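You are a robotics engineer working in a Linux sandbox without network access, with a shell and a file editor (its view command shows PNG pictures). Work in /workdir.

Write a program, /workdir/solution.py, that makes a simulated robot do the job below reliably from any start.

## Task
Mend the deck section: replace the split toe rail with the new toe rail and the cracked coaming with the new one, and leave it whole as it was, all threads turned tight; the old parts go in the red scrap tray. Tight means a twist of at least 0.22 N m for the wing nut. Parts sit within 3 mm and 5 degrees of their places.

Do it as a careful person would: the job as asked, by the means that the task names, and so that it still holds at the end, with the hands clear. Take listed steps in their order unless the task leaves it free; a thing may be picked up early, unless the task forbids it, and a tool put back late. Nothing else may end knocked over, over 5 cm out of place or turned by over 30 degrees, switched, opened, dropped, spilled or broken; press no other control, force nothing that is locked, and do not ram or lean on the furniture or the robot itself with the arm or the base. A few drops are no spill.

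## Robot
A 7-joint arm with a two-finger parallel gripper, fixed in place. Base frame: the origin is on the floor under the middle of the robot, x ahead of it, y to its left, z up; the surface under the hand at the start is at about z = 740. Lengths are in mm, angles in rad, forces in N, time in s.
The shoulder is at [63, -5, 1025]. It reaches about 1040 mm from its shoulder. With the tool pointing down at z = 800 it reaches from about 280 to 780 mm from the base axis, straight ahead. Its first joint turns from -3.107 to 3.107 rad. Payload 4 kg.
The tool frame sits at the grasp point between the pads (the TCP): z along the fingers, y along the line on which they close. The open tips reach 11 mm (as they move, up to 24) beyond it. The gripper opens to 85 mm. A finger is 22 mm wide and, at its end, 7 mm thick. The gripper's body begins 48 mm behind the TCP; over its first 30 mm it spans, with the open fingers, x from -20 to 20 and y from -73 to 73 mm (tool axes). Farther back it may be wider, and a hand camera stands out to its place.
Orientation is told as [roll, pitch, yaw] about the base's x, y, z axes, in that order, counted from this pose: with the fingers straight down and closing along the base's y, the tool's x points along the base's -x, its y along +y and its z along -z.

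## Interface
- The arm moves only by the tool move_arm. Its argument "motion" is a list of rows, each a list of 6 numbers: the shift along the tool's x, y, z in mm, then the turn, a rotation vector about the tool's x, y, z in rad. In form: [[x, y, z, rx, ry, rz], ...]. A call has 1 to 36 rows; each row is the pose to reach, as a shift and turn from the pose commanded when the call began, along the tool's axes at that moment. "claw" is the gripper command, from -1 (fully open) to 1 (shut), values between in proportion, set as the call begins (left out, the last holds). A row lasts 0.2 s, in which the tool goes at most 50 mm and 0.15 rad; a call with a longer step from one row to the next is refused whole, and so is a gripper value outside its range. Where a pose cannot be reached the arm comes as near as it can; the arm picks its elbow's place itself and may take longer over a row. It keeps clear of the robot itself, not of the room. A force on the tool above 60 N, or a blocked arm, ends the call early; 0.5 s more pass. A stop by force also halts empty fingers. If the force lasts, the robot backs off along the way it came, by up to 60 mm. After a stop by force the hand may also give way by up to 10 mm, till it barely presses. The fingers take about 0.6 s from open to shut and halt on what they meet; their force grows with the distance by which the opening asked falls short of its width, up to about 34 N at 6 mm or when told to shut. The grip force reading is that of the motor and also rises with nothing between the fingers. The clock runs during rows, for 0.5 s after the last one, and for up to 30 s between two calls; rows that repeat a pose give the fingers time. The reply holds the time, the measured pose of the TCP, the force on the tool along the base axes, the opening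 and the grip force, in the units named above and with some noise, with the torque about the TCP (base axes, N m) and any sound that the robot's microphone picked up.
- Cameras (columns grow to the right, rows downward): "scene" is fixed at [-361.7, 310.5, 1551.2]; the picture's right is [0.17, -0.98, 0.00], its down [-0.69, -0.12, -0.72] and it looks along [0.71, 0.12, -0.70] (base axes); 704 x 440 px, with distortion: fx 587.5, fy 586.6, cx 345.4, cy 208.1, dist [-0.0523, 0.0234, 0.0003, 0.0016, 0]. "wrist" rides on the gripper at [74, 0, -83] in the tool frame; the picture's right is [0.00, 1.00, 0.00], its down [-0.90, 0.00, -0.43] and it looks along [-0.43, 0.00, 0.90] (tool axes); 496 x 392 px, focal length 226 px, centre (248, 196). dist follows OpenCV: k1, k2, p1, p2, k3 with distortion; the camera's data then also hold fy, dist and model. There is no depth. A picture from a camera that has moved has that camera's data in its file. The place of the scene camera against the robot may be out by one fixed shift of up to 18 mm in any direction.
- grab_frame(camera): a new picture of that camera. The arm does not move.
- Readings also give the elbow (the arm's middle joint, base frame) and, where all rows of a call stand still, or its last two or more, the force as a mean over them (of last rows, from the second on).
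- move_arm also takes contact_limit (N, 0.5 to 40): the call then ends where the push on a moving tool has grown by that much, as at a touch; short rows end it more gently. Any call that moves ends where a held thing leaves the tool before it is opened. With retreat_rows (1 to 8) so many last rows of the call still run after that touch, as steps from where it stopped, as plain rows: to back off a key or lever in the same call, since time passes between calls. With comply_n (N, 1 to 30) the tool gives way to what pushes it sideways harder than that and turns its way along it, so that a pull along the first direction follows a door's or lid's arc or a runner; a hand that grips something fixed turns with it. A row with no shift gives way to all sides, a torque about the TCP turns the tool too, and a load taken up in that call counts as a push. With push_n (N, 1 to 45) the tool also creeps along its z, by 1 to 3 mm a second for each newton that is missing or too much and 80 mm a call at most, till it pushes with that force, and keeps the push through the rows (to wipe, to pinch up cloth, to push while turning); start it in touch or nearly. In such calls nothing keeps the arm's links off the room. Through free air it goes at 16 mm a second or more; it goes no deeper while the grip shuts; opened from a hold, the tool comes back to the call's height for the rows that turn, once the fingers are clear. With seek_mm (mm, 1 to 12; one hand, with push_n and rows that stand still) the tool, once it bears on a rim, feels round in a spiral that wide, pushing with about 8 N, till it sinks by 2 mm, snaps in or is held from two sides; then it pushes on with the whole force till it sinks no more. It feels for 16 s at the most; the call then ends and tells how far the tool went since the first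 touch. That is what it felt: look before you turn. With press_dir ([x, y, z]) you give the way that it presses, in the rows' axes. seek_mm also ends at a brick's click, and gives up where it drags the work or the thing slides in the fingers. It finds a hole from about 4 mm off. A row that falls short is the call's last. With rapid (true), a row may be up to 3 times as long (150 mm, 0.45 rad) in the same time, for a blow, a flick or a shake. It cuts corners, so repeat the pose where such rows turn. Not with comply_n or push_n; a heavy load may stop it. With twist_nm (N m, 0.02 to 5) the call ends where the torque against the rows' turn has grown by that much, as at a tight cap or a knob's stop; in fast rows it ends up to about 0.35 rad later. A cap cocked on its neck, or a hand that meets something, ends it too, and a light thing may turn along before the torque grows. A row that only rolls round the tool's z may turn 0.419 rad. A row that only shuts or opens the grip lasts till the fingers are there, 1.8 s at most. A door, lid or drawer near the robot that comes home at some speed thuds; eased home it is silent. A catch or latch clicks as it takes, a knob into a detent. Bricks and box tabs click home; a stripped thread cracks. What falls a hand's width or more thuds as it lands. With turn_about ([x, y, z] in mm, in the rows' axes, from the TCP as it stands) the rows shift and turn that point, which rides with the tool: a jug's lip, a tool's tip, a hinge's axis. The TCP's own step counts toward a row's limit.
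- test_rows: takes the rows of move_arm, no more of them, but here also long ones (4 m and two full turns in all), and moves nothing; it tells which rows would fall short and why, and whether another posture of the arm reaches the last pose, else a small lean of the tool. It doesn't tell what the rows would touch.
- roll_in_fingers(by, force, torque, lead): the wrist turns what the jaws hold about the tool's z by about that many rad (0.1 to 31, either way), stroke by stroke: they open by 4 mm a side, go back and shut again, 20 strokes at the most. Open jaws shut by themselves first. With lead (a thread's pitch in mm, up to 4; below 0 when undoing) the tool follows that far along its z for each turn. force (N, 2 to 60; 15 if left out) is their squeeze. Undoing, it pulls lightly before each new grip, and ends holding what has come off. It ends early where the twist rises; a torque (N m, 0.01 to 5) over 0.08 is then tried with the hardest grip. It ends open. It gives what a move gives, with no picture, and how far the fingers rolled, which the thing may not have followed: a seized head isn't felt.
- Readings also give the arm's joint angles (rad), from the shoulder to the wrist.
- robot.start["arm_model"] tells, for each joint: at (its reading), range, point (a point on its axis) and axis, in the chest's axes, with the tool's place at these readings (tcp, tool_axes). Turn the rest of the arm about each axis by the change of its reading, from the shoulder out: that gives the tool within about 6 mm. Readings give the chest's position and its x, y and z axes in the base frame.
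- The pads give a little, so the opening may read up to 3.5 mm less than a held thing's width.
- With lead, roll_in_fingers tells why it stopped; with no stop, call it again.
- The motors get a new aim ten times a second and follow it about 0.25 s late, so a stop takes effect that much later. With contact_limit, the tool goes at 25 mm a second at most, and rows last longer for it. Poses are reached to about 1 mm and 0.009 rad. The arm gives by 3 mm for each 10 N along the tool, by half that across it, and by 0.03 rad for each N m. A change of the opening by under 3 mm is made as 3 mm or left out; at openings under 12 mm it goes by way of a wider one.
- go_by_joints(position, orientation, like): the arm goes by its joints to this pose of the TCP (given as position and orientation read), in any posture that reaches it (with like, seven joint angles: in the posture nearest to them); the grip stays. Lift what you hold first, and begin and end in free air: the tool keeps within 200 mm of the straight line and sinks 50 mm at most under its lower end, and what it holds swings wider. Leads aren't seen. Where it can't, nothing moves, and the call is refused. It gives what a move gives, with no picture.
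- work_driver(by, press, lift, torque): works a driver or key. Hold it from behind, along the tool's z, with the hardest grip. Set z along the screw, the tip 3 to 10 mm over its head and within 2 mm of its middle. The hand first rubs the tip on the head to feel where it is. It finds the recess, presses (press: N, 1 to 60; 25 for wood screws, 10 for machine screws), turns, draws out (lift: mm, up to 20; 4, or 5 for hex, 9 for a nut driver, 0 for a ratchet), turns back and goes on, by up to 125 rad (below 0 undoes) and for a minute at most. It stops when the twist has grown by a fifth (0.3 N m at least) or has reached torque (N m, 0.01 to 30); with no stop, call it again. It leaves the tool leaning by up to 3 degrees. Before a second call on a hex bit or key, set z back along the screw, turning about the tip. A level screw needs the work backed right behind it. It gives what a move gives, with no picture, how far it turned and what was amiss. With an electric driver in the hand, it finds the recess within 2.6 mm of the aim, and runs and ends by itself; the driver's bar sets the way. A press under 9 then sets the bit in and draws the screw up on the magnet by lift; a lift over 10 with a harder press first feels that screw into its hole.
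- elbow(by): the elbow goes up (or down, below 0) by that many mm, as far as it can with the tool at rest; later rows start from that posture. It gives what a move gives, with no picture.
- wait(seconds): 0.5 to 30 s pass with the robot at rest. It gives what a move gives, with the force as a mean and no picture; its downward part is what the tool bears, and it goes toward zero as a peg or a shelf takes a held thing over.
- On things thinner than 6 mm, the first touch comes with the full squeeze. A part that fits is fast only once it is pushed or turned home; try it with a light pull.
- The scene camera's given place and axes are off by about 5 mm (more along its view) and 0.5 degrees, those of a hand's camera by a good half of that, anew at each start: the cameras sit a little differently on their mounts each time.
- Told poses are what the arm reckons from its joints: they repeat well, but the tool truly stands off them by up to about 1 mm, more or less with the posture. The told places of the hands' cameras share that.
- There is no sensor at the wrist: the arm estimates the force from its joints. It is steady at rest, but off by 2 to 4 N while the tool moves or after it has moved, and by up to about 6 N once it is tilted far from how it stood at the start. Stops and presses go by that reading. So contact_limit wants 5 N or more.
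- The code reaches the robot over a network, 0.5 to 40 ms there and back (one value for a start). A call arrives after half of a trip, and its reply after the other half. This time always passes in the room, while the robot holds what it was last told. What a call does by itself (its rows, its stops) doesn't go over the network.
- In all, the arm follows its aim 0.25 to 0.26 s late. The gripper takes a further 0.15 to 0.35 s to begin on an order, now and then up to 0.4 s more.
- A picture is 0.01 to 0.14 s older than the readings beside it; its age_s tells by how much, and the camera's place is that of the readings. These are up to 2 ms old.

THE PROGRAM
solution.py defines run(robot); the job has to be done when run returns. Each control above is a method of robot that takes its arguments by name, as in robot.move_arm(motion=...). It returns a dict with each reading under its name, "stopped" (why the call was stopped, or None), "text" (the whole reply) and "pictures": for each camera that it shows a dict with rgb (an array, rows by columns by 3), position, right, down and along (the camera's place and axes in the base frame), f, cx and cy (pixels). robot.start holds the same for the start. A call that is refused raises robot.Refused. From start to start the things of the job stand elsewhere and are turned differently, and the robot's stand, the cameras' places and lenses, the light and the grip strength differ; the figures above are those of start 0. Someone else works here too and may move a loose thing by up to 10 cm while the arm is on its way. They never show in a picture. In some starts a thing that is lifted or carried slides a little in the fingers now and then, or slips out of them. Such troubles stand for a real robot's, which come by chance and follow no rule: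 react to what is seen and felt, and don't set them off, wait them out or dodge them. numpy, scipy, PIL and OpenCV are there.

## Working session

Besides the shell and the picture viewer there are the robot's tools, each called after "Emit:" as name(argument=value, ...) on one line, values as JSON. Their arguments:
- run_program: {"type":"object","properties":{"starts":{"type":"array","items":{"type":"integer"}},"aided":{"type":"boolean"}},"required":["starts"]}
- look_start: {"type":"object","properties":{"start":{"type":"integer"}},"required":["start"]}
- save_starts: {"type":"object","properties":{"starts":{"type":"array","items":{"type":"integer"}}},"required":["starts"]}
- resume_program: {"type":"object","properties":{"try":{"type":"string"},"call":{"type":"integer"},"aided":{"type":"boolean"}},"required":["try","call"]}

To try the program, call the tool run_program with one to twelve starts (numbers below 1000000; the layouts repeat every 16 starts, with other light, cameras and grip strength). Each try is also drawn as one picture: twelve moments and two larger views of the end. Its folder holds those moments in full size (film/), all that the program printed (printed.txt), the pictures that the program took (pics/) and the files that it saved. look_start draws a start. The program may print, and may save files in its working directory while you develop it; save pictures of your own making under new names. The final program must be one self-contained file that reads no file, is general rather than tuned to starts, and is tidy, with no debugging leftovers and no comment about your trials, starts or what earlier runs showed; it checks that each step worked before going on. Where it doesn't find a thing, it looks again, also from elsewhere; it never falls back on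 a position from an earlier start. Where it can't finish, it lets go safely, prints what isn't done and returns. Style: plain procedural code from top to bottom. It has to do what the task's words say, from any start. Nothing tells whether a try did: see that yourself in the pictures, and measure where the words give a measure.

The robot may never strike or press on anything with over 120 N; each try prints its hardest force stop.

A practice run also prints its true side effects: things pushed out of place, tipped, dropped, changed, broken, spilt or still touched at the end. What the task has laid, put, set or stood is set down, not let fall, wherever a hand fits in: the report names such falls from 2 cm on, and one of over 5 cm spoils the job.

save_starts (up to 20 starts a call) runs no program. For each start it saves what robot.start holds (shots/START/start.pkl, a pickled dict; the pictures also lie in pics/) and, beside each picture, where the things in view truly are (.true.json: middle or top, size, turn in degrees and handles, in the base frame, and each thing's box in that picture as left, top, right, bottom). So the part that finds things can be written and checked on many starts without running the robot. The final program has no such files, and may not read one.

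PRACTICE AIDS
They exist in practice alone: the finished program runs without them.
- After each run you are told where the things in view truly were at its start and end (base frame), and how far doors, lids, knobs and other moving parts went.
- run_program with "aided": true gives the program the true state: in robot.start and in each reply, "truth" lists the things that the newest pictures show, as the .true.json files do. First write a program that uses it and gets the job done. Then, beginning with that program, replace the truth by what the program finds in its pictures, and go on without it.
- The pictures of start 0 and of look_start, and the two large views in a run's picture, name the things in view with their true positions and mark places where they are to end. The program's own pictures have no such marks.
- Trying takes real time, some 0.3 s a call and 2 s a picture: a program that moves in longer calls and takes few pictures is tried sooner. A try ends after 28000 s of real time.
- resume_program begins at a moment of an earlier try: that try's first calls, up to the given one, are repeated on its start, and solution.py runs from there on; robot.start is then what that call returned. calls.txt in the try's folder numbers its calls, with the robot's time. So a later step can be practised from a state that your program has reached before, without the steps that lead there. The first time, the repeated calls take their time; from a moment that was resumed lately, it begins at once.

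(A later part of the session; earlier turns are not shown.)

View /workdir/runs/058_start116/film.png

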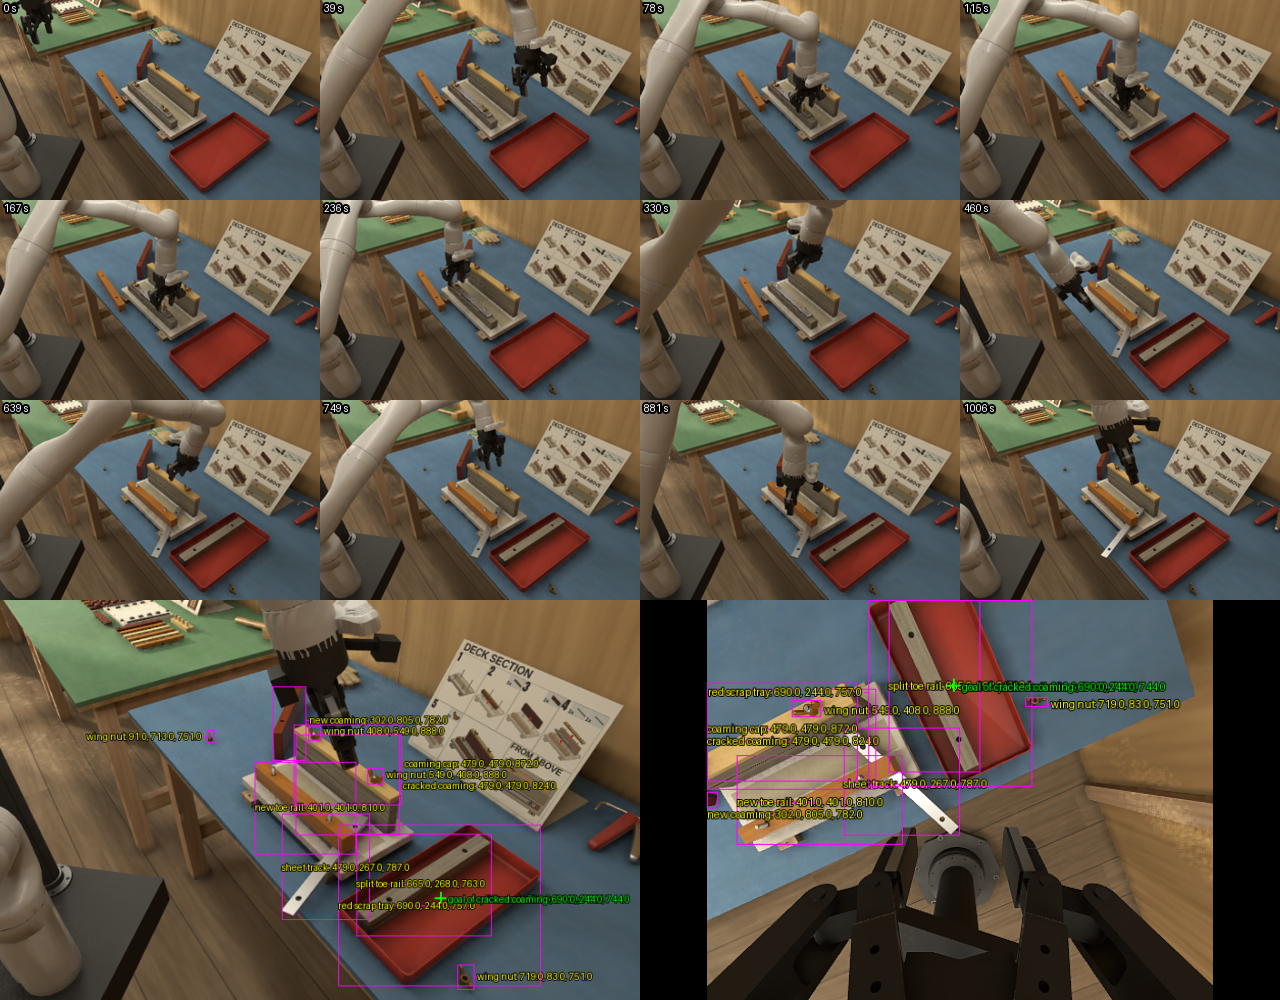

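```bash
cd /workdir; ls dev; wc -l dev/[a-h]_*.py; cat dev/e_handle.py
```

```text
a_motion.py
b_world.py
build.py
c_vision.py
colstat.py
crop.py
d_find.py
e_handle.py
ed.py
exp.py
exp_common.py
f_job.py
harness.py
lg.py
lib0.py
log.py
mont.py
off.py
t_bias.py
t_nut.py
t_vis.py
top2.py
topmap.py
  234 dev/a_motion.py
  137 dev/b_world.py
  465 dev/c_vision.py
  290 dev/d_find.py
  630 dev/e_handle.py
  167 dev/f_job.py
 1923 total


# ---------------------------------------------------------------- picking up and setting down

NUT_GRIP = 16.0
SWAY = 0.14
PROBES = [(0, 0), (1, 0), (-1, 0), (0, 1), (0, -1), (1, 1), (-1, -1), (1, -1), (-1, 1),
          (2, 0), (-2, 0), (3, 0), (-3, 0)]


def grasps(name, shifts=(0, 10, 20, 35, 50, -10, -20, -35, -50)):
    """The ways to grip an upright thing from above: a cost, the tool's frame in the thing's, the width."""
    _, width, height = SIZES[name]
    if name in NUTS:
        return [(20 * abs(skew), tool_frame(np.array([0, 0, NUT_GRIP, 0, 0, side + skew])), width)
                for side in (0, PI) for skew in (0, -0.3, 0.3)]
    found, rises = [], (0, 13) if height > 80 else (0,)
    for rise, side, shift, lean in itertools.product(rises, (0, PI), shifts, (0, 0.15, 0.3, 0.45, 0.6)):
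        lowest = 1.5 - height / 2 + tip_reach(width) * np.cos(lean) + 11 * np.sin(lean)
        grasp = tool_frame(np.array([-shift * np.cos(side), 0, max(height / 2 - 3, lowest) + rise, 0, lean, side]))
        hole = moved(np.linalg.inv(grasp), [-HOLE_AT * np.cos(side), 0, height / 2]) - CAMERA_IN_TOOL
        hidden = hole[0] > 0.19 * hole[2]
        found.append(((shift * height / 500) ** 2 + (shift / 30) ** 2 + 3 * hidden + rise
                      + (lean / (0.2 if height < 20 else 0.5)) ** 2, grasp, width))
    return found


def nut_underside(where):
    return moved(where, np.vstack(nut_pieces()))[:, 2].min()


def pinch(nut, point, turn, width):
    """The tool's frame in the nut's, so turned, with the fingertips at this point and just over the ground."""
    axes = axes_of([0, 0, 0, *turn])
    floor = ground(PLACES[nut][None, :3, 3], 0, [nut], False)[0]
    tip = np.r_[point[:2], floor + 1 + 11 * abs(axes[2, 0]) + (width / 2 + 20) * abs(axes[2, 1])]
    return np.linalg.inv(PLACES[nut]) @ frame(tip - tip_reach(width) * axes[:, 2], axes)


def pinches(nut):
    """Grips on a nut however it lies, good enough to lift it out of a tight place."""
    where, found = PLACES[nut], []
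    for turn, lean, shift in itertools.product(np.arange(24) * PI / 12, (0, 0.15, 0.3, 0.45, 0.6, -0.15, -0.3),
                                               (0, -4, 4, -8, 8)):
        yaw = heading(where[:, 0]) + turn
        grasp = pinch(nut, where[:3, 3] - turned(yaw)[:, 0] * shift, (0, lean, yaw), 17)
        found.append((abs(shift + 12 * lean) / 2 + 5 * abs(lean) + 3 * abs(np.sin(2 * turn)) + abs(np.sin(turn)),
                      grasp, min(41, 20 + 36 * abs(np.sin(turn)))))
    return found


def lift_needed(name, where):
    """How far the thing has to rise from there to be clear of its neighbours."""
    points = moved(where, skin(name, 14))
    return max(20, (ground(points, 12, [name]) - points[:, 2]).max() + 14)


def hand_fits(pose, name, opening, width):
    """Whether the hand can reach the pose from above and open and shut there, and has not struck anything there."""
    points = np.vstack([hand_points(opening), hand_points(width)])
    return (in_reach(pose) and headroom([pose], points, 2.5, [name])[0] > 0.5
            and all(np.linalg.norm((pose - bad)[:2]) + 40 * abs(np.sin(pose[5] - bad[5])) > 8 for bad in S['struck']))


def plan_grasp(name, grips, targets):
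    """The best of these grips that suits both where the thing is and one of the targets.

    Returns the tool's frame in the thing's, the width gripped, the opening to come with and the target.
    """
    options, lift = [], lift_needed(name, PLACES[name])
    drops = [lift_needed(name, target) for target in targets]
    for cost, grasp, width in grips:
        here = pose_at(PLACES[name] @ grasp)
        spares = list(itertools.takewhile(lambda spare: in_reach(raised(here, lift))
                                          and hand_fits(here, name, width + 1.6 * spare - 5, width), (9, 16, 24)))
        for rank, target in enumerate(targets if spares else []):
            there = pose_at(target @ grasp)
            if in_reach(raised(there, drops[rank])):
                turn = abs(there[5] - here[5]) + 0.5 * (abs(wrist_twist(here)) + abs(wrist_twist(there)))
                options += [(cost + 0.5 * turn + 0.05 * rank + 40 / spare, len(options), spare,
                             (grasp, width, width + spare, target), there) for spare in spares]
    for *_, plan, there in sorted(options)[:2500]:
        if hand_fits(there, name, plan[2], plan[1]):
            return plan
    return None


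def both_ways(targets):
    return [nudged(target, [0, 0, 0, 0, 0, flip]) for target in targets for flip in (0, PI)]


def lower(depth, limit, step=2.0):
    """Goes down until the hand feels a push; returns how far short of the depth it ended."""
    goal = raised(S['aim'], -depth)
    go(goal, step=step, contact_limit=limit)
    return S['now'][2] - goal[2]


def top_over(name, pose):
    """How far the hand has to be drawn back from this pose for its fingertips to pass over the thing."""
    way = backed(pose, 1)[:3] - pose[:3]
    near = moved(PLACES[name], skin(name)) - pose[:3]
    near = near[np.linalg.norm(near[:, :2], axis=1) < 70]
    return (near @ way).max(initial=-20) + 26


def check_from_above(name):
    """Takes a last look at the thing from just over it, and follows a small shift."""
    planned, before = PLACES[name], S['match']
    quality = recognise(snap(), name)
    shift, turn = (PLACES[name] - planned)[:3, 3], wrap(heading(PLACES[name][:, 0]) - heading(planned[:, 0]))
    if quality < before - 0.12 and np.linalg.norm(shift) < 12 and (quality or name in S['doubted']):
        PLACES[name] = planned
    elif not quality or np.linalg.norm(shift) > 6 or abs(turn) > (0.4 if name in NUTS else 0.1):
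        S['doubted'].add(name)
        raise Trouble('the %s is not where it seemed to be' % name)
    elif name in NUTS:
        PLACES[name] = frame(planned[:3, 3] + shift * [1, 1, 0], turned(turn) @ planned[:3, :3])
    S['doubted'].discard(name)


def straddling(name, pose):
    """Poses that get the jaws round a thing that all but fills them: one finger goes down first and shoves it on."""
    def ways(side):
        tip = frame([0, -side * FULL_OPENING / 2, tip_reach(FULL_OPENING)])
        return [pose_at(nudged(tool_frame(pose) @ tip, [0, side * across, -high, -side * roll, 0, 0])
                        @ np.linalg.inv(tip))
                for across, high, roll in ((-6, 28, 0.2), (-6, 7, 0.2), (3, 7, 0.2), (8, 7, 0), (11, 0, 0))]

    return max(ways(1), ways(-1), key=lambda poses: headroom(poses, hand_points(FULL_OPENING), 4, [name]).min())


def grip(name, grasp, width, opening):
    """Comes down round the thing and shuts the fingers on it."""
    set_opening(opening)
    pose = pose_at(PLACES[name] @ grasp)
    clear = top_over(name, pose) + 14
    travel(backed(pose, clear), 8)
    if axes_of(pose)[2, 2] < -0.5:
        check_from_above(name)
    pose = pose_at(PLACES[name] @ grasp)
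    go(backed(pose, clear - 6))
    if lies_flat(name):
        *way, pose = straddling(name, pose)
        go(*way[:1])
        come = send(path(*way, pose, step=3, swing=0.03), contact_limit=15)
        PLACES[name] = tool_frame(pose) @ np.linalg.inv(grasp)
    else:
        come = go(pose, step=5, contact_limit=12)
    if not come and np.linalg.norm((S['now'] - pose)[:3]) > 2.5:
        S['fallen'] |= {name} & set(BARS)
        S['struck'].append(pose)
        raise Trouble('the fingers struck something at the %s' % name)
    set_opening(0)
    if not (6 < S['width'] < width + 4 if name in NUTS else abs(S['width'] - width + 0.5) < 2.5):
        S['fallen'] |= {name} & set(BARS)
        raise Trouble('the fingers did not close on the %s' % name)
    offset = np.linalg.inv(tool_frame(pose)) @ tool_frame(S['now'])
    S['rested'][name] = PLACES[name]
    S.update(held=name, opening=opening, grasp=grasp @ frame(offset[:3, 3] * [1, 0, 1]), sway=SWAY)


def pick_up(name, plan):
    """Grips and lifts the thing as planned, and returns the target of the plan."""
    grip(name, *plan[:3])
    go(raised(S['aim'], lift_needed(name, PLACES[name])), step=15)
    if name in BARS and not check_in_hand():
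        raise Trouble('the %s tipped in the fingers' % name)
    return plan[3]


def check_in_hand():
    """Looks how the held bar sits between the fingers, where it may have slid; tells whether it hangs level."""
    name = S['held']
    view, before, fits = snap(), PLACES[name], []
    rises, leeway = ((0, -12), 5) if SIZES[name][2] > 20 else ((0,), 2)
    for angle, shift, rise in lattice((0, 0.15, -0.15, 0.35, -0.35, 0.6, -0.6, 0.9, -0.9), (0, -12, 12), rises):
        PLACES[name] = nudged(tool_frame(S['now']) @ pivoted(angle), [shift, 0, rise, 0, 0, 0])
        quality = fit([view], [name], [6, 1, leeway, 0, 0.03, 0.01], reaches=(16, 10, 6, 3, 2))
        slide = np.linalg.inv(before) @ PLACES[name]
        tip = Rotation.from_matrix(slide[:3, :3]).as_rotvec()[1]
        fits.append((quality - 0.3 * (abs(tip) > 0.13), tip, slide[0, 3], slide[2, 3]))
        if fits[-1][0] > 0.7:
            break
    _, tip, slid, risen = max(fits + [(0.61, 0, 0, 0)])
    PLACES[name] = before
    if abs(tip) > 0.13:
        S['sway'] = abs(tip) + SWAY
        return False
    PLACES[name] = nudged(before, [slid, 0, risen * (risen < -6), 0, tip * (abs(tip) > 0.06), 0])
    S.update(grasp=np.linalg.inv(PLACES[name]) @ tool_frame(S['now']), sway=SWAY)
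    return True


def carry_to(target):
    """Brings the held thing over the target, clear of all that stands there; tells whether it hangs level."""
    name = S['held']
    height = lift_needed(name, target)
    dip = SIZES[name][0] / 2 * np.sin(S['sway'] - SWAY / 2)
    travel(drawn_in(raised(pose_at(target @ S['grasp']), height + dip)))
    level = name in NUTS or check_in_hand()
    if level:
        go(raised(pose_at(target @ S['grasp']), height))
    return level


def let_go():
    """Opens the fingers and draws them clear of what they held."""
    name, S['held'] = S['held'], None
    set_opening(S['opening'])
    go(backed(S['aim'], max(10, top_over(name, S['aim']) + 12)))


def set_down(target, leeway=11):
    """Puts the held thing down at the target and lets go once it stands, which a bar may do so much too high."""
    name = S['held']
    carry_to(target)
    for _ in range(2):
        short = lower(S['now'][2] - pose_at(target @ S['grasp'])[2] + 8, 8, step=3)
        if short < 13:
            break
    if short - 8 > (18 if name in NUTS else leeway):
        go(raised(S['aim'], 15))
        raise Trouble('something is in the way under the %s' % name)
    let_go()
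    PLACES[name] = S['rested'][name] = target


def roomy(name, spot):
    """Whether the thing, standing at this spot, is clear of all else and easy to grip."""
    plain = sorted(grasps(name, [0]), key=lambda option: option[0])[:6 if name in NUTS else 2]
    poses = [pose for pose in (pose_at(spot @ grasp) for _, grasp, _ in plain) if in_reach(raised(pose, 70))]
    width = SIZES[name][1]
    return (2 * len(poses) >= len(plain)
            and ground(moved(spot, skin(name, 20)), 18 if name in NUTS else 10, [name]).max() <= TABLE
            and all(hand_fits(pose, name, width + 28, width) for pose in poses))


def free_spots(name, near, count, kept=None, apart=1, turn=0.0):
    """Places on the bare table where the thing can wait, the nearest to this point first."""
    deck, margin = PLACES[DECK], 18 if name in NUTS else 10
    height = TABLE + SIZES[name][2] / 2 - deck[2, 3]
    places = moved(deck, lattice(np.arange(-500, 501, 10 * apart), np.arange(-200, 301, 6 * apart), [height]))
    axes = deck[:3, :3] @ turned(turn)
    feet = places[:, None] + footprint(name, 20) @ axes.T
    taken = np.uint8(ground(map_points(TABLE), margin - 4, [name]) > TABLE)
    free = (on_map(S['bare'], feet).min(1) > margin) & ~on_map(taken, feet).any(1)
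    if kept is not None:
        free &= (np.abs(moved(np.linalg.inv(kept), places))[:, :2] > [200, 60]).any(1)
    edge = on_map(S['table edge'], feet).min(1)
    cost = np.linalg.norm(places - near, axis=1) + 2 * np.maximum(0, (90 if name in NUTS else 45) - edge)
    for part in {NEW_RAIL, NEW_COAMING} - {name}:
        if PLACES[part][2, 3] < TABLE + SIZES[part][2]:
            cost += 200 * (np.abs(moved(np.linalg.inv(PLACES[part]), feet))[..., :2] < [180, 100]).all(-1).any(1)
    spots = (frame(places[index], axes) for index in sorted(np.flatnonzero(free), key=cost.__getitem__))
    return list(itertools.islice((spot for spot in spots if roomy(name, spot)), count))


def park(near, kept=None):
    """Sets what the hand holds down on a free spot of the table, or failing that where it came from."""
    name = S['held']
    options = [(abs(pose_at(spot @ S['grasp'])[5] - S['aim'][5]) + 0.1 * (rank // 2), rank, spot)
               for rank, spot in enumerate(both_ways(free_spots(name, near, 30, kept)))]
    for _, _, spot in sorted(options):
        pose = pose_at(spot @ S['grasp'])
        if in_reach(raised(pose, 50)) and hand_fits(pose, name, S['opening'], S['width']):
            return set_down(spot, 32)
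    if name not in S['rested']:
        raise Trouble('there is no free spot for the %s' % name)
    set_down(S['rested'][name], 32)


def handy(nut, target):
    """Whether a nut that is let go like this comes to lie where it is easy to take up again."""
    if -0.95 < target[2, 2] < 0.8:
        yaws = [heading(-target[:, 2])]
    else:
        yaws = heading(target[:, 0]) + np.array([0, PI]) + PI / 2 * (target[2, 2] < 0)
    return any(in_reach(raised(pose, 50)) and abs(wrist_twist(pose)) < 2
               and headroom([pose], hand_points(60), 10, [nut])[0] > 0
               for pose in (hand(np.r_[target[:2, 3], TABLE + 26], yaw) for yaw in yaws))


def shift_nut(nut):
    """Moves a nut that has fallen awkwardly to the open table, and if it can, tips it toward its foot there."""
    where = PLACES[nut]
    spots = free_spots(nut, where[:3, 3], 30, apart=4)

    def resting(axes):
        tilted = [frame(spot[:3, 3], turned(yaw) @ axes) for spot in spots for yaw in np.arange(12) * PI / 6]
        return [frame((TABLE + 1.5 - nut_underside(target)) * UP) @ target
                for target in tilted if handy(nut, target)]

    plan, roll = None, np.arctan2(where[2, 1], where[2, 2])
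    if not upright(where) and abs(where[2, 0]) < 0.25:
        by_wing_tips = [(3 * lean, pinch(nut, moved(where, [0, 0, 7 - 18 * lean]),
                                         (0, -lean, heading(where[:, 0]) + turn), 41), 41)
                        for turn in (-PI / 2, PI / 2) for lean in (0, 0.15, 0.3)]
        rolls = [np.copysign(0.55, roll)] if abs(roll) < 2.6 else [2.4, -2.4]
< truncated lines 331-333 >
...an is None:
        return rake(nut)
    target = pick_up(nut, plan)
    carry_to(target)
    go(pose_at(target @ S['grasp']), step=3, contact_limit=8)
    let_go()
    del S['rested'][nut]


def tipping_spots(name):
    """Frames in which a bar that lies on its side is tipped so far that it settles on its foot when let go."""
    _, width, height = SIZES[name]
    spots = both_ways([spot for turn in np.arange(6) * PI / 6
                       for spot in free_spots(name, PLACES[name][:3, 3], 10, apart=5, turn=turn)])
    roll = np.arctan2(width, height) + 0.2
    rise = (width * np.sin(roll) + height * np.cos(roll) - height) / 2 + 5
    return [nudged(spot, [0, 0, rise, side * roll, 0, 0]) for spot in spots for side in (-1, 1)]


def edge_out(where):
    """The frame that a bar lying flat like this has as a standing one, with its top turned to the table's edge."""
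    return nudged(where, [0, 0, 0, np.copysign(PI / 2, where[:, 1] @ PLACES[DECK][:, 1]), 0, 0])


def arm_gets_to(pose):
    """Asks the arm whether it can come down to this rolled pose without meeting its own body."""
    over = raised(pose, 200)
    poses = [(S['aim'] + over * [1, 1, 1, 0, 1, 1]) / 2, over * [1, 1, 1, 0, 1, 1], over, pose]
    return 'fall short' not in S['robot'].test_rows(motion=rows_for(poses))['text']


def jutting_spots(name, jut=21.0):
    """Frames in which a flat bar juts out over the table's near edge, where the hand can take it by its faces."""
    deck, (_, width, height) = PLACES[DECK], SIZES[name]
    xs, ys = np.arange(-400, 401, 20), np.arange(-400, -100)
    bare = on_map(S['bare'], moved(deck, lattice(xs, ys, [0]))).reshape(len(xs), -1) > 0
    slope, offset = np.polyfit(xs, ys[bare.argmax(1)], 1)
    edge, spots = nudged(deck, [0, offset, TABLE + height / 2 - deck[2, 3], 0, 0, slope]), []
    for along in sorted(range(-800, 801, 20), key=abs):
        spot = nudged(edge, [along, width / 2 - jut, 0, 0, 0, 0])
        poses = [pose_at(edge_out(spot) @ tool_frame(np.array([0, 0, width / 2 + 10, 0, 0, side])))
                 for side in (0, PI)]
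        if (on_map(S['bare'], moved(spot, lattice(np.arange(-100, 101, 20), [0, width / 2], [0]))).min() > 10
                and ground(moved(spot, footprint(name, 10)), 8, [name]).max() <= TABLE
                and any(in_reach(pose) and in_reach(backed(pose, 60)) and arm_gets_to(pose) for pose in poses)):
            spots.append(spot)
    return both_ways(spots)


def stand_up(name):
    """Tips a bar that lies on its side onto its foot, or lays it out to be taken by its top; tells if it could."""
    grips = [option for option in grasps(name, (0, 20, -20)) if option[0] < 5]
    if lies_flat(name):
        plan = plan_grasp(name, grips, jutting_spots(name))
    else:
        plan = plan_grasp(name, [(cost, frame(14 * UP) @ grasp, width) for cost, grasp, width in grips],
                          tipping_spots(name))
    if plan:
        target = pick_up(name, plan)
        S['opening'] = SIZES[name][1] + 5
        set_down(target)
        if lies_flat(name):
            lay(name, False)
            PLACES[name] = S['rested'][name] = edge_out(target)
        else:
            S['fallen'].add(name)
    return bool(plan)


def supported(name, where):
    """Whether the thing would lie safely there, on the table or on something higher."""
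    floor = ground(PLACES[name][None, :3, 3], 0, [name], False)[0]
    return (np.abs(ground(moved(where, lattice([-10, 10], [-8, 8], [0])), 0, [name]) - floor).max() < 2
            and (floor > TABLE or on_map(S['bare'], moved(where, footprint(name, 14))).min() > 8))


def liftable(name, where):
    """Whether the bar could lie there, and be lifted from there by about its middle."""
    if where[2, 3] - SIZES[name][2] / 2 < TABLE + 2:
        return supported(name, where) and roomy(name, where)
    return supported(name, where) and any(hand_fits(pose_at(where @ grasp), name, width + 18, width)
                                          for cost, grasp, width in grasps(name, (0, 35, -35)) if cost < 12)


def drag(name):
    """Slides a bar to where it can be lifted, by whatever part of it the fingers get at."""
    where, points = PLACES[name], footprint(name, 6)
    floor = where[2, 3] - SIZES[name][2] / 2
    grips = [(grasp, width, width + spare) for _, grasp, width in
             sorted(grasps(name, range(-150, 151, 25)), key=lambda option: option[0]) for spare in (24, 12)
             if hand_fits(pose_at(where @ grasp), name, width + spare, width)][:40:4]
    moves = lattice(np.arange(-180, 181, 30), np.arange(-120, 121, 15), [0], [0], [0], np.arange(-3, 4) * 0.2)
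    for move in sorted(moves, key=lambda move: np.linalg.norm(move * [1, 1, 0, 0, 0, 250]))[1:] if grips else []:
        goal = nudged(where, move)
        if ground(moved(goal, points), 2, [name]).max() < floor + 4 and liftable(name, goal):
            for grasp, width, opening in grips:
                poses = path(pose_at(goal @ grasp), start=pose_at(where @ grasp), step=12, swing=0.05)
                swept = np.array([moved(tool_frame(pose) @ np.linalg.inv(grasp), points) for pose in poses])
                if (ground(swept, -1, [name]).max() < floor + 4
                        and all(hand_fits(pose, name, opening, width) for pose in poses)):
                    grip(name, grasp, width, opening)
                    go(raised(pose_at(goal @ S['grasp']), 1), step=8, contact_limit=15)
                    let_go()
                    del S['rested'][name]
                    return
    rake(name)


def rake(name):
    """Presses the shut fingertips on a low thing that they cannot get round, and wipes it into the open."""
    where = PLACES[name]
    points = moved(where, np.vstack(nut_pieces())[::3] if name in NUTS else skin(name, 14))
    floor, top = ground(where[None, :3, 3], 0, [name], False)[0], points[:, 2].max()
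    spots = moved(where, lattice([0, 40, -40, 80, -80, 120, -120], [0, 7, -7], [SIZES[name][2] / 2]))
    if name in NUTS:
        spots = [np.r_[spot[:2], top] for spot in moved(where, lattice([0], [0, 7, -7], [0]))]
    presses = [hand(spot + (11 * abs(lean) - 3) * UP - tip_reach(0) * axes_of([0, 0, 0, 0, lean, yaw])[:, 2], yaw, lean)
               for spot in spots for lean in (0, 0.2, -0.2)
               for yaw in heading(PLACES[DECK][:, 0]) + np.arange(8) * PI / 4]
    presses = [pose for pose in presses if top < floor + 45 and hand_fits(pose, name, 0, 0)][:40]

    def in_the_open(shift):
        goal = frame(np.r_[where[:2, 3], floor + SIZES[name][2] / 2] + shift, turned(heading(where[:, 0])))
        if name in NUTS:
            return abs(ground(points + shift, 16, [name]) - floor).max() < 1 and supported(name, goal)
        return supported(name, goal) and any(hand_fits(pose_at(goal @ grasp), name, width + 26, width)
                                             for _, grasp, width in grasps(name, (0, 120, -120))[::5])

    for shift in sorted(lattice(*[np.arange(-120, 121, 10)] * 2, [0]), key=np.linalg.norm)[9:] if presses else []:
        if ((ground(points + np.linspace(0, 1, 12)[:, None, None] * shift, -1, [name])
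             <= ground(points, 3, [name]).clip(floor + 1)).all() and in_the_open(shift)):
            for pose in presses:
                if all(hand_fits(pose + np.r_[share * shift, 0, 0, 0], name, 0, 0) for share in (0.3, 0.6, 1)):
                    return wipe(name, pose, shift)
    raise Trouble('the fingers cannot get at the %s' % name)


def wipe(name, pose, shift):
    set_opening(0)
    travel(raised(pose, 15), 8)
    lower(25, 6)
    go(S['aim'] + np.r_[shift, 0, 0, 0], step=5, push_n=10, press_dir=list(-axes_of(pose)[2]))
    S['aim'] = S['now'].copy()
    go(raised(S['aim'], 30))
    set_opening(TURNING_GAP)
    PLACES[name] = frame(shift) @ PLACES[name]
    S['fallen'] |= {name} & set(BARS)
    S['rested'].pop(name, None)


def tray_spots(name):
    """Places in the tray for the part as it lies; one that lies flat is tilted up toward the rim."""
    spots = []
    for across in (36, -36, 46, -46, 20, -20, 0, 60, -60):
        tilt = 0.25 * np.sign(across) * lies_flat(name)
        spot = nudged(nudged(PLACES[TRAY], [across, 0, 0, 0, -tilt, 0]), [0, 0, 0, 0, 0, PI / 2])
        feet = moved(spot, footprint(name, 5))
        rise = (ground(feet, 6, [name]) - feet[:, 2]).max()
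        if feet[:, 2].min() + rise < TABLE + TRAY_FLOOR + 18:
            spots.append(frame(rise * UP) @ spot)
    return both_ways(sorted(spots[:2], key=lambda spot: np.linalg.norm(spot[:2, 3] - PLACES[DECK][:2, 3]))
                     + spots[2:])


def sink_onto(target, drop, limit, size):
    """Tries spots round the target until the held thing, at this height over it, sinks onto the studs."""
    name = S['held']
    for shift in PROBES:
        pose = pose_at(nudged(target, np.r_[size * shift[0], size * shift[1], 0, 0, 0, 0]) @ S['grasp'])
        go(raised(pose, drop + 5))
        lower(16, limit, step=1.5)
        if PLACES[name][2, 3] - target[2, 3] < drop - 3:
            return True
        go(raised(S['aim'], 8))
    return False


def onto_studs(target):
    """Lowers the held bar over both its studs, down to its seat, and lets go."""
    name = S['held']
    over = stud_top(name) - (target[2, 3] - SIZES[name][2] / 2)

    def height():
        return PLACES[name][2, 3] - target[2, 3]

    for _ in range(2):
        if not carry_to(target):
            raise Trouble('the %s tipped in the fingers' % name)
        if sink_onto(target, over, 14, 3.5):
            for _ in range(2):
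                if height() > 4:
                    lower(height() + 8, 14, step=5)
            if height() < min(SIZES[name][2], 20):
                let_go()
                PLACES[name] = target
                return
            go(raised(S['aim'], over + 20 - height()), step=20)
    raise Trouble('the %s does not go over its studs' % name)


# ---------------------------------------------------------------- the wing nuts

PITCH = 1.25
TIGHT = 0.6
SNUG_TURN = 0.22
TURNING_GAP = 50.0


def stroke_ends(nut, height, yaw):
    """The two hand poses, half a turn apart, between which this nut is worked: the lesser yaw first."""
    pose = hand(seat(nut)[:3, 3] + (NUT_GRIP + height) * UP, yaw)
    if wrist_twist(pose) > 0:
        pose[5] -= PI
    return pose, pose + np.r_[0, 0, 0, 0, 0, PI]


def turn_to(pose, swing=0.4, **options):
    return send(path(pose, swing=swing), **options)


def grip_nut(nut):
    set_opening(0)
    if not 12.5 < S['width'] < 19:
        raise Trouble('the fingers did not close on the %s' % nut)


def comes_loose():
    """Pulls lightly at the gripped nut, and tells whether it follows."""
    pose, before = S['aim'].copy(), S['now'][2]
    pose[2] = before
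    go(raised(pose, 3.2))
    if S['now'][2] - before > 1.0:
        return True
    go(pose)
    return False


def align_deck(nut, touches):
    """Sets the deck's frame by where the jaws, which centre themselves on a nut, have felt its stud."""
    across = np.array([axes_of(pose)[:2, 1] for pose in touches])
    along = (across * np.array(touches)[:, :2]).sum(1)
    S['felt'][nut] = np.linalg.lstsq(across, along, rcond=None)[0]
    pair = [other for other in S['felt'] if SEATS[other][1] == SEATS[nut][1]]
    deck, felt = PLACES[DECK].copy(), np.array([S['felt'][other] for other in pair])
    if len(pair) == 2:
        deck[:3, :3] = turned(heading((felt[0] - felt[1]) * SEATS[pair[0]][0]))
    deck[:2, 3] += (felt - moved(deck, [SEATS[other] for other in pair])[:, :2]).mean(0)
    if np.abs(deck - PLACES[DECK]).max() < 4:
        PLACES[DECK] = deck


def lifted_off(nut):
    """Lifts the gripped nut off its stud if it is free of the thread, and tells whether it was."""
    if PLACES[nut][2, 3] - seat(nut)[2, 3] < THREAD - 1.5 or not comes_loose():
        return False
    S.update(held=nut, opening=44.0, sway=SWAY, grasp=tool_frame(np.array([0, 0, NUT_GRIP, 0, 0, 0])))
    S['screwed'].discard(nut)
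    S['rested'].pop(nut, None)
    go(raised(S['aim'], 20), step=10)
    return True


def unscrew(nut):
    """Undoes the nut by half turns, and lifts it off its stud."""
    yaw, touches = heading(PLACES[nut][:, 0]), []
    risen = PLACES[nut][2, 3] - seat(nut)[2, 3]
    set_opening(TURNING_GAP)
    travel(raised(stroke_ends(nut, risen, yaw)[0], 30), 8)
    if lower(30, 12, step=5) > 3:
        raise Trouble('the fingers struck something at the %s' % nut)
    for stroke in range(26):
        grip_nut(nut)
        if stroke == 0 and lifted_off(nut):
            return
        start = stroke_ends(nut, risen, yaw)[0]
        risen = min(risen + PITCH / 2, THREAD)
        end = stroke_ends(nut, risen, yaw)[1]
        if stroke in (1, 2):
            touches.append(S['now'])
            turn_to((start + end) / 2)
            touches.append(S['now'])
        if not turn_to(end):
            raise Trouble('the %s does not turn' % nut)
        PLACES[nut] = frame(seat(nut)[:3, 3] + risen * UP, turned(yaw))
        if stroke == 2:
            align_deck(nut, touches + [S['now']])
        if lifted_off(nut):
            return
        set_opening(TURNING_GAP)
        turn_to(stroke_ends(nut, risen, yaw)[0])
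    raise Trouble('the %s does not come off' % nut)


def start_thread(nut, target):
    """Sets the held nut on its stud and gives it a half turn; it then has to hold against a pull."""
    for _ in range(2):
        carry_to(target)
        if S['width'] > 12.5 and sink_onto(target, STUD_SPARE, 8, 1.5):
            turn_to(S['aim'] - np.r_[0, 0, PITCH / 2, 0, 0, PI])
            if not comes_loose():
                S['held'] = None
                S['screwed'].add(nut)
                return
            go(raised(S['aim'], 25), step=10)
    raise Trouble('the %s does not take the thread' % nut)


def tighten(nut):
    """Runs the nut, which the hand is at, down by half turns until it is tight, and snugs it a little further."""
    yaw, height = heading(PLACES[DECK][:, 0]), THREAD - PITCH / 2
    for _ in range(22):
        set_opening(TURNING_GAP)
        turn_to(stroke_ends(nut, height, yaw)[1])
        grip_nut(nut)
        height = max(height - PITCH / 2, 0)
        end = stroke_ends(nut, height, yaw)[0]
        while not turn_to(end, swing=0.1 if height < 1.5 else 0.3, twist_nm=TIGHT):
            further = S['aim'] - np.r_[0, 0, 0, 0, 0, 0.45]
            if not turn_to(further, swing=0.07, twist_nm=TIGHT - 0.1):
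                PLACES[nut] = frame(seat(nut)[:3, 3] + height * UP, turned(S['aim'][5]))
                tight = height < 2.5 and 'torque' in S['stopped']
                if tight:
                    turn_to(S['aim'] - np.r_[0, 0, 0, 0, 0, SNUG_TURN], swing=0.07)
                set_opening(TURNING_GAP)
                go(raised(S['aim'], 35))
                if not tight:
                    raise Trouble('the %s stops before it is down and tight' % nut)
                return
    raise Trouble('the %s does not get tight' % nut)
```

```bash
cd /workdir; cat dev/f_job.py
```

```text
# ---------------------------------------------------------------- the job

def on_table(name):
    return moved(PLACES[name], skin(name))[:, 2].max() < TABLE + SIZES[name][2] + 8


def in_tray(name):
    points = moved(np.linalg.inv(PLACES[TRAY]) @ PLACES[name], skin(name))
    return (np.abs(points[:, :2]) < SIZES[TRAY][:2] / 2 + 8).all() and points[:, 2].min() < 0


def seated(name):
    ends = lattice([-HOLE_AT, HOLE_AT], [0], [0])
    return np.abs(moved(PLACES[name], ends) - moved(facing(seat(name), PLACES[name]), ends)).max() < 4.5


def fetch(name, targets, second_best=()):
    """Finds the thing and picks it up for one of the targets, first moving it to where that can be done."""
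    for _ in range(6):
        if name not in S['screwed']:
            locate(name)
        if name in NUTS and on_stud(name):
            unscrew(name)
            return targets[0]
        grips = grasps(name) if name in BARS or upright(PLACES[name]) else []
        if on_side(name) and name not in (OLD_RAIL, OLD_COAMING):
            if stand_up(name):
                continue
        else:
            plan = plan_grasp(name, grips, targets) or plan_grasp(name, grips, second_best)
            if plan:
                return pick_up(name, plan)
        if name in NUTS:
            shift_nut(name)
            continue
        plan = plan_grasp(name, grips, both_ways(free_spots(name, PLACES[DECK][:3, 3], 6)))
        if plan:
            set_down(pick_up(name, plan))
        else:
            drag(name)
    raise Trouble('the %s does not come to lie where it can be gripped' % name)


def take_off_nut(nut):
    if nut not in S['screwed']:
        locate(nut)
    if not on_table(nut):
        strip = TRACK if nut in NUTS[:2] else CAP
        kept = free_spots(strip, seat(strip)[:3, 3], 1)
        fetch(nut, both_ways(free_spots(nut, seat(nut)[:3, 3], 4, *kept)))
        park(seat(nut)[:3, 3], *kept)
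        locate(nut)
    if not on_table(nut):
        raise Trouble('the %s is not on the table' % nut)


def take_off_strip(name):
    locate(name)
    if not on_table(name):
        set_down(fetch(name, both_ways(free_spots(name, seat(name)[:3, 3], 4))))
        locate(name)
    if not on_table(name):
        raise Trouble('the %s is not on the table' % name)


def scrap(name):
    if name in S['fallen']:
        locate(name)
    locate(TRAY)
    locate(name)
    if not in_tray(name) or (name not in S['rested'] and not on_side(name)
                             and plan_grasp(name, grasps(name), tray_spots(name))):
        target = fetch(name, tray_spots(name))
        within = np.linalg.inv(PLACES[TRAY]) @ target
        carry_to(target)
        if not (lies_flat(name) or recognise(S['view'], TRAY) or found_at(TRAY, PLACES[TRAY])):
            raise Trouble('the %s is not where it was' % TRAY)
        set_down(PLACES[TRAY] @ within)
        if lies_flat(name):
            S['fallen'].add(name)
        locate(name)
    if not in_tray(name):
        raise Trouble('the %s is not in the tray' % name)


def fit_bar(name):
    targets = both_ways([seat(name)])
    onto_studs(fetch(name, targets[:1], targets[1:]) if name in (TRACK, CAP) else fetch(name, targets))
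    locate(name)
    if not seated(name):
        raise Trouble('the %s is not on its seat' % name)


def fit_nut_on(nut):
    targets = both_ways([seat(nut)])
    fetch(nut, targets)
    start_thread(nut, max(targets, key=lambda target: pose_at(target @ S['grasp'])[5]))
    tighten(nut)


def steps():
    """The steps of the job in their order, each with the thing it deals with and the words for it."""
    for old, new, strip, nuts in ((OLD_RAIL, NEW_RAIL, TRACK, NUTS[:2]), (OLD_COAMING, NEW_COAMING, CAP, NUTS[2:])):
        yield from [(take_off_nut, nut, 'take off the %s') for nut in nuts]
        yield take_off_strip, strip, 'take off the %s'
        yield scrap, old, 'put the %s in the tray'
        yield fit_bar, new, 'fit the %s'
        yield fit_bar, strip, 'put the %s back'
        yield from [(fit_nut_on, nut, 'screw the %s on tight') for nut in nuts]
    yield from [(scrap, old, 'see that the %s is in the tray') for old in (OLD_RAIL, OLD_COAMING)]


def back_off():
    """Frees the hand after a step went wrong; what it still holds is set down first."""
    if S['held']:
        park(S['aim'][:3])
    set_opening(max(TURNING_GAP, S['width'] + 10))
    go(drawn_in(backed(S['aim'], 50)))


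def give_up():
    """Lowers what the hand may still hold until it stands, lets go of it and draws back."""
    if S['held']:
        lower(S['aim'][2] - TABLE, 8, step=5)
        let_go()
    back_off()


def attempt(action, *things, tries=6):
    """Runs the action, backing off and starting it anew after each trouble; tells whether it came through."""
    for count in range(tries):
        try:
            if count:
                back_off()
            action(*things)
            return True
        except (Trouble, S['robot'].Refused) as trouble:
            print('Trouble: %s.' % trouble)
    return False


def begin(robot):
    start = robot.start
    PLACES.clear()
    SIZES.update({name: np.array(shape, float) for name, shape in SHAPES.items()})
    S.clear()
    S.update(robot=robot, held=None, screwed=set(NUTS), fallen=set(), doubted=set(), rested={}, felt={},
             struck=[], mount=np.zeros(6), clutter=np.full(MAP_SHAPE, TABLE), table=np.zeros(MAP_SHAPE, np.uint8),
             aim=pose_of(np.array(start['position'], float), axes_of([0, 0, 0, *start['orientation']])))
    take_readings(start)


def run(robot):
    begin(robot)
    left = list(steps())
    if attempt(survey, tries=2):
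        while left and attempt(*left[0][:2]):
            del left[0]
    if left:
        attempt(give_up, tries=1)
    attempt(travel, high_pose(0.35, 0.3), tries=2)
    for _, name, words in left:
        print('Not done: %s.' % (words % name))
    if not left:
        print('The deck section is mended.')
```

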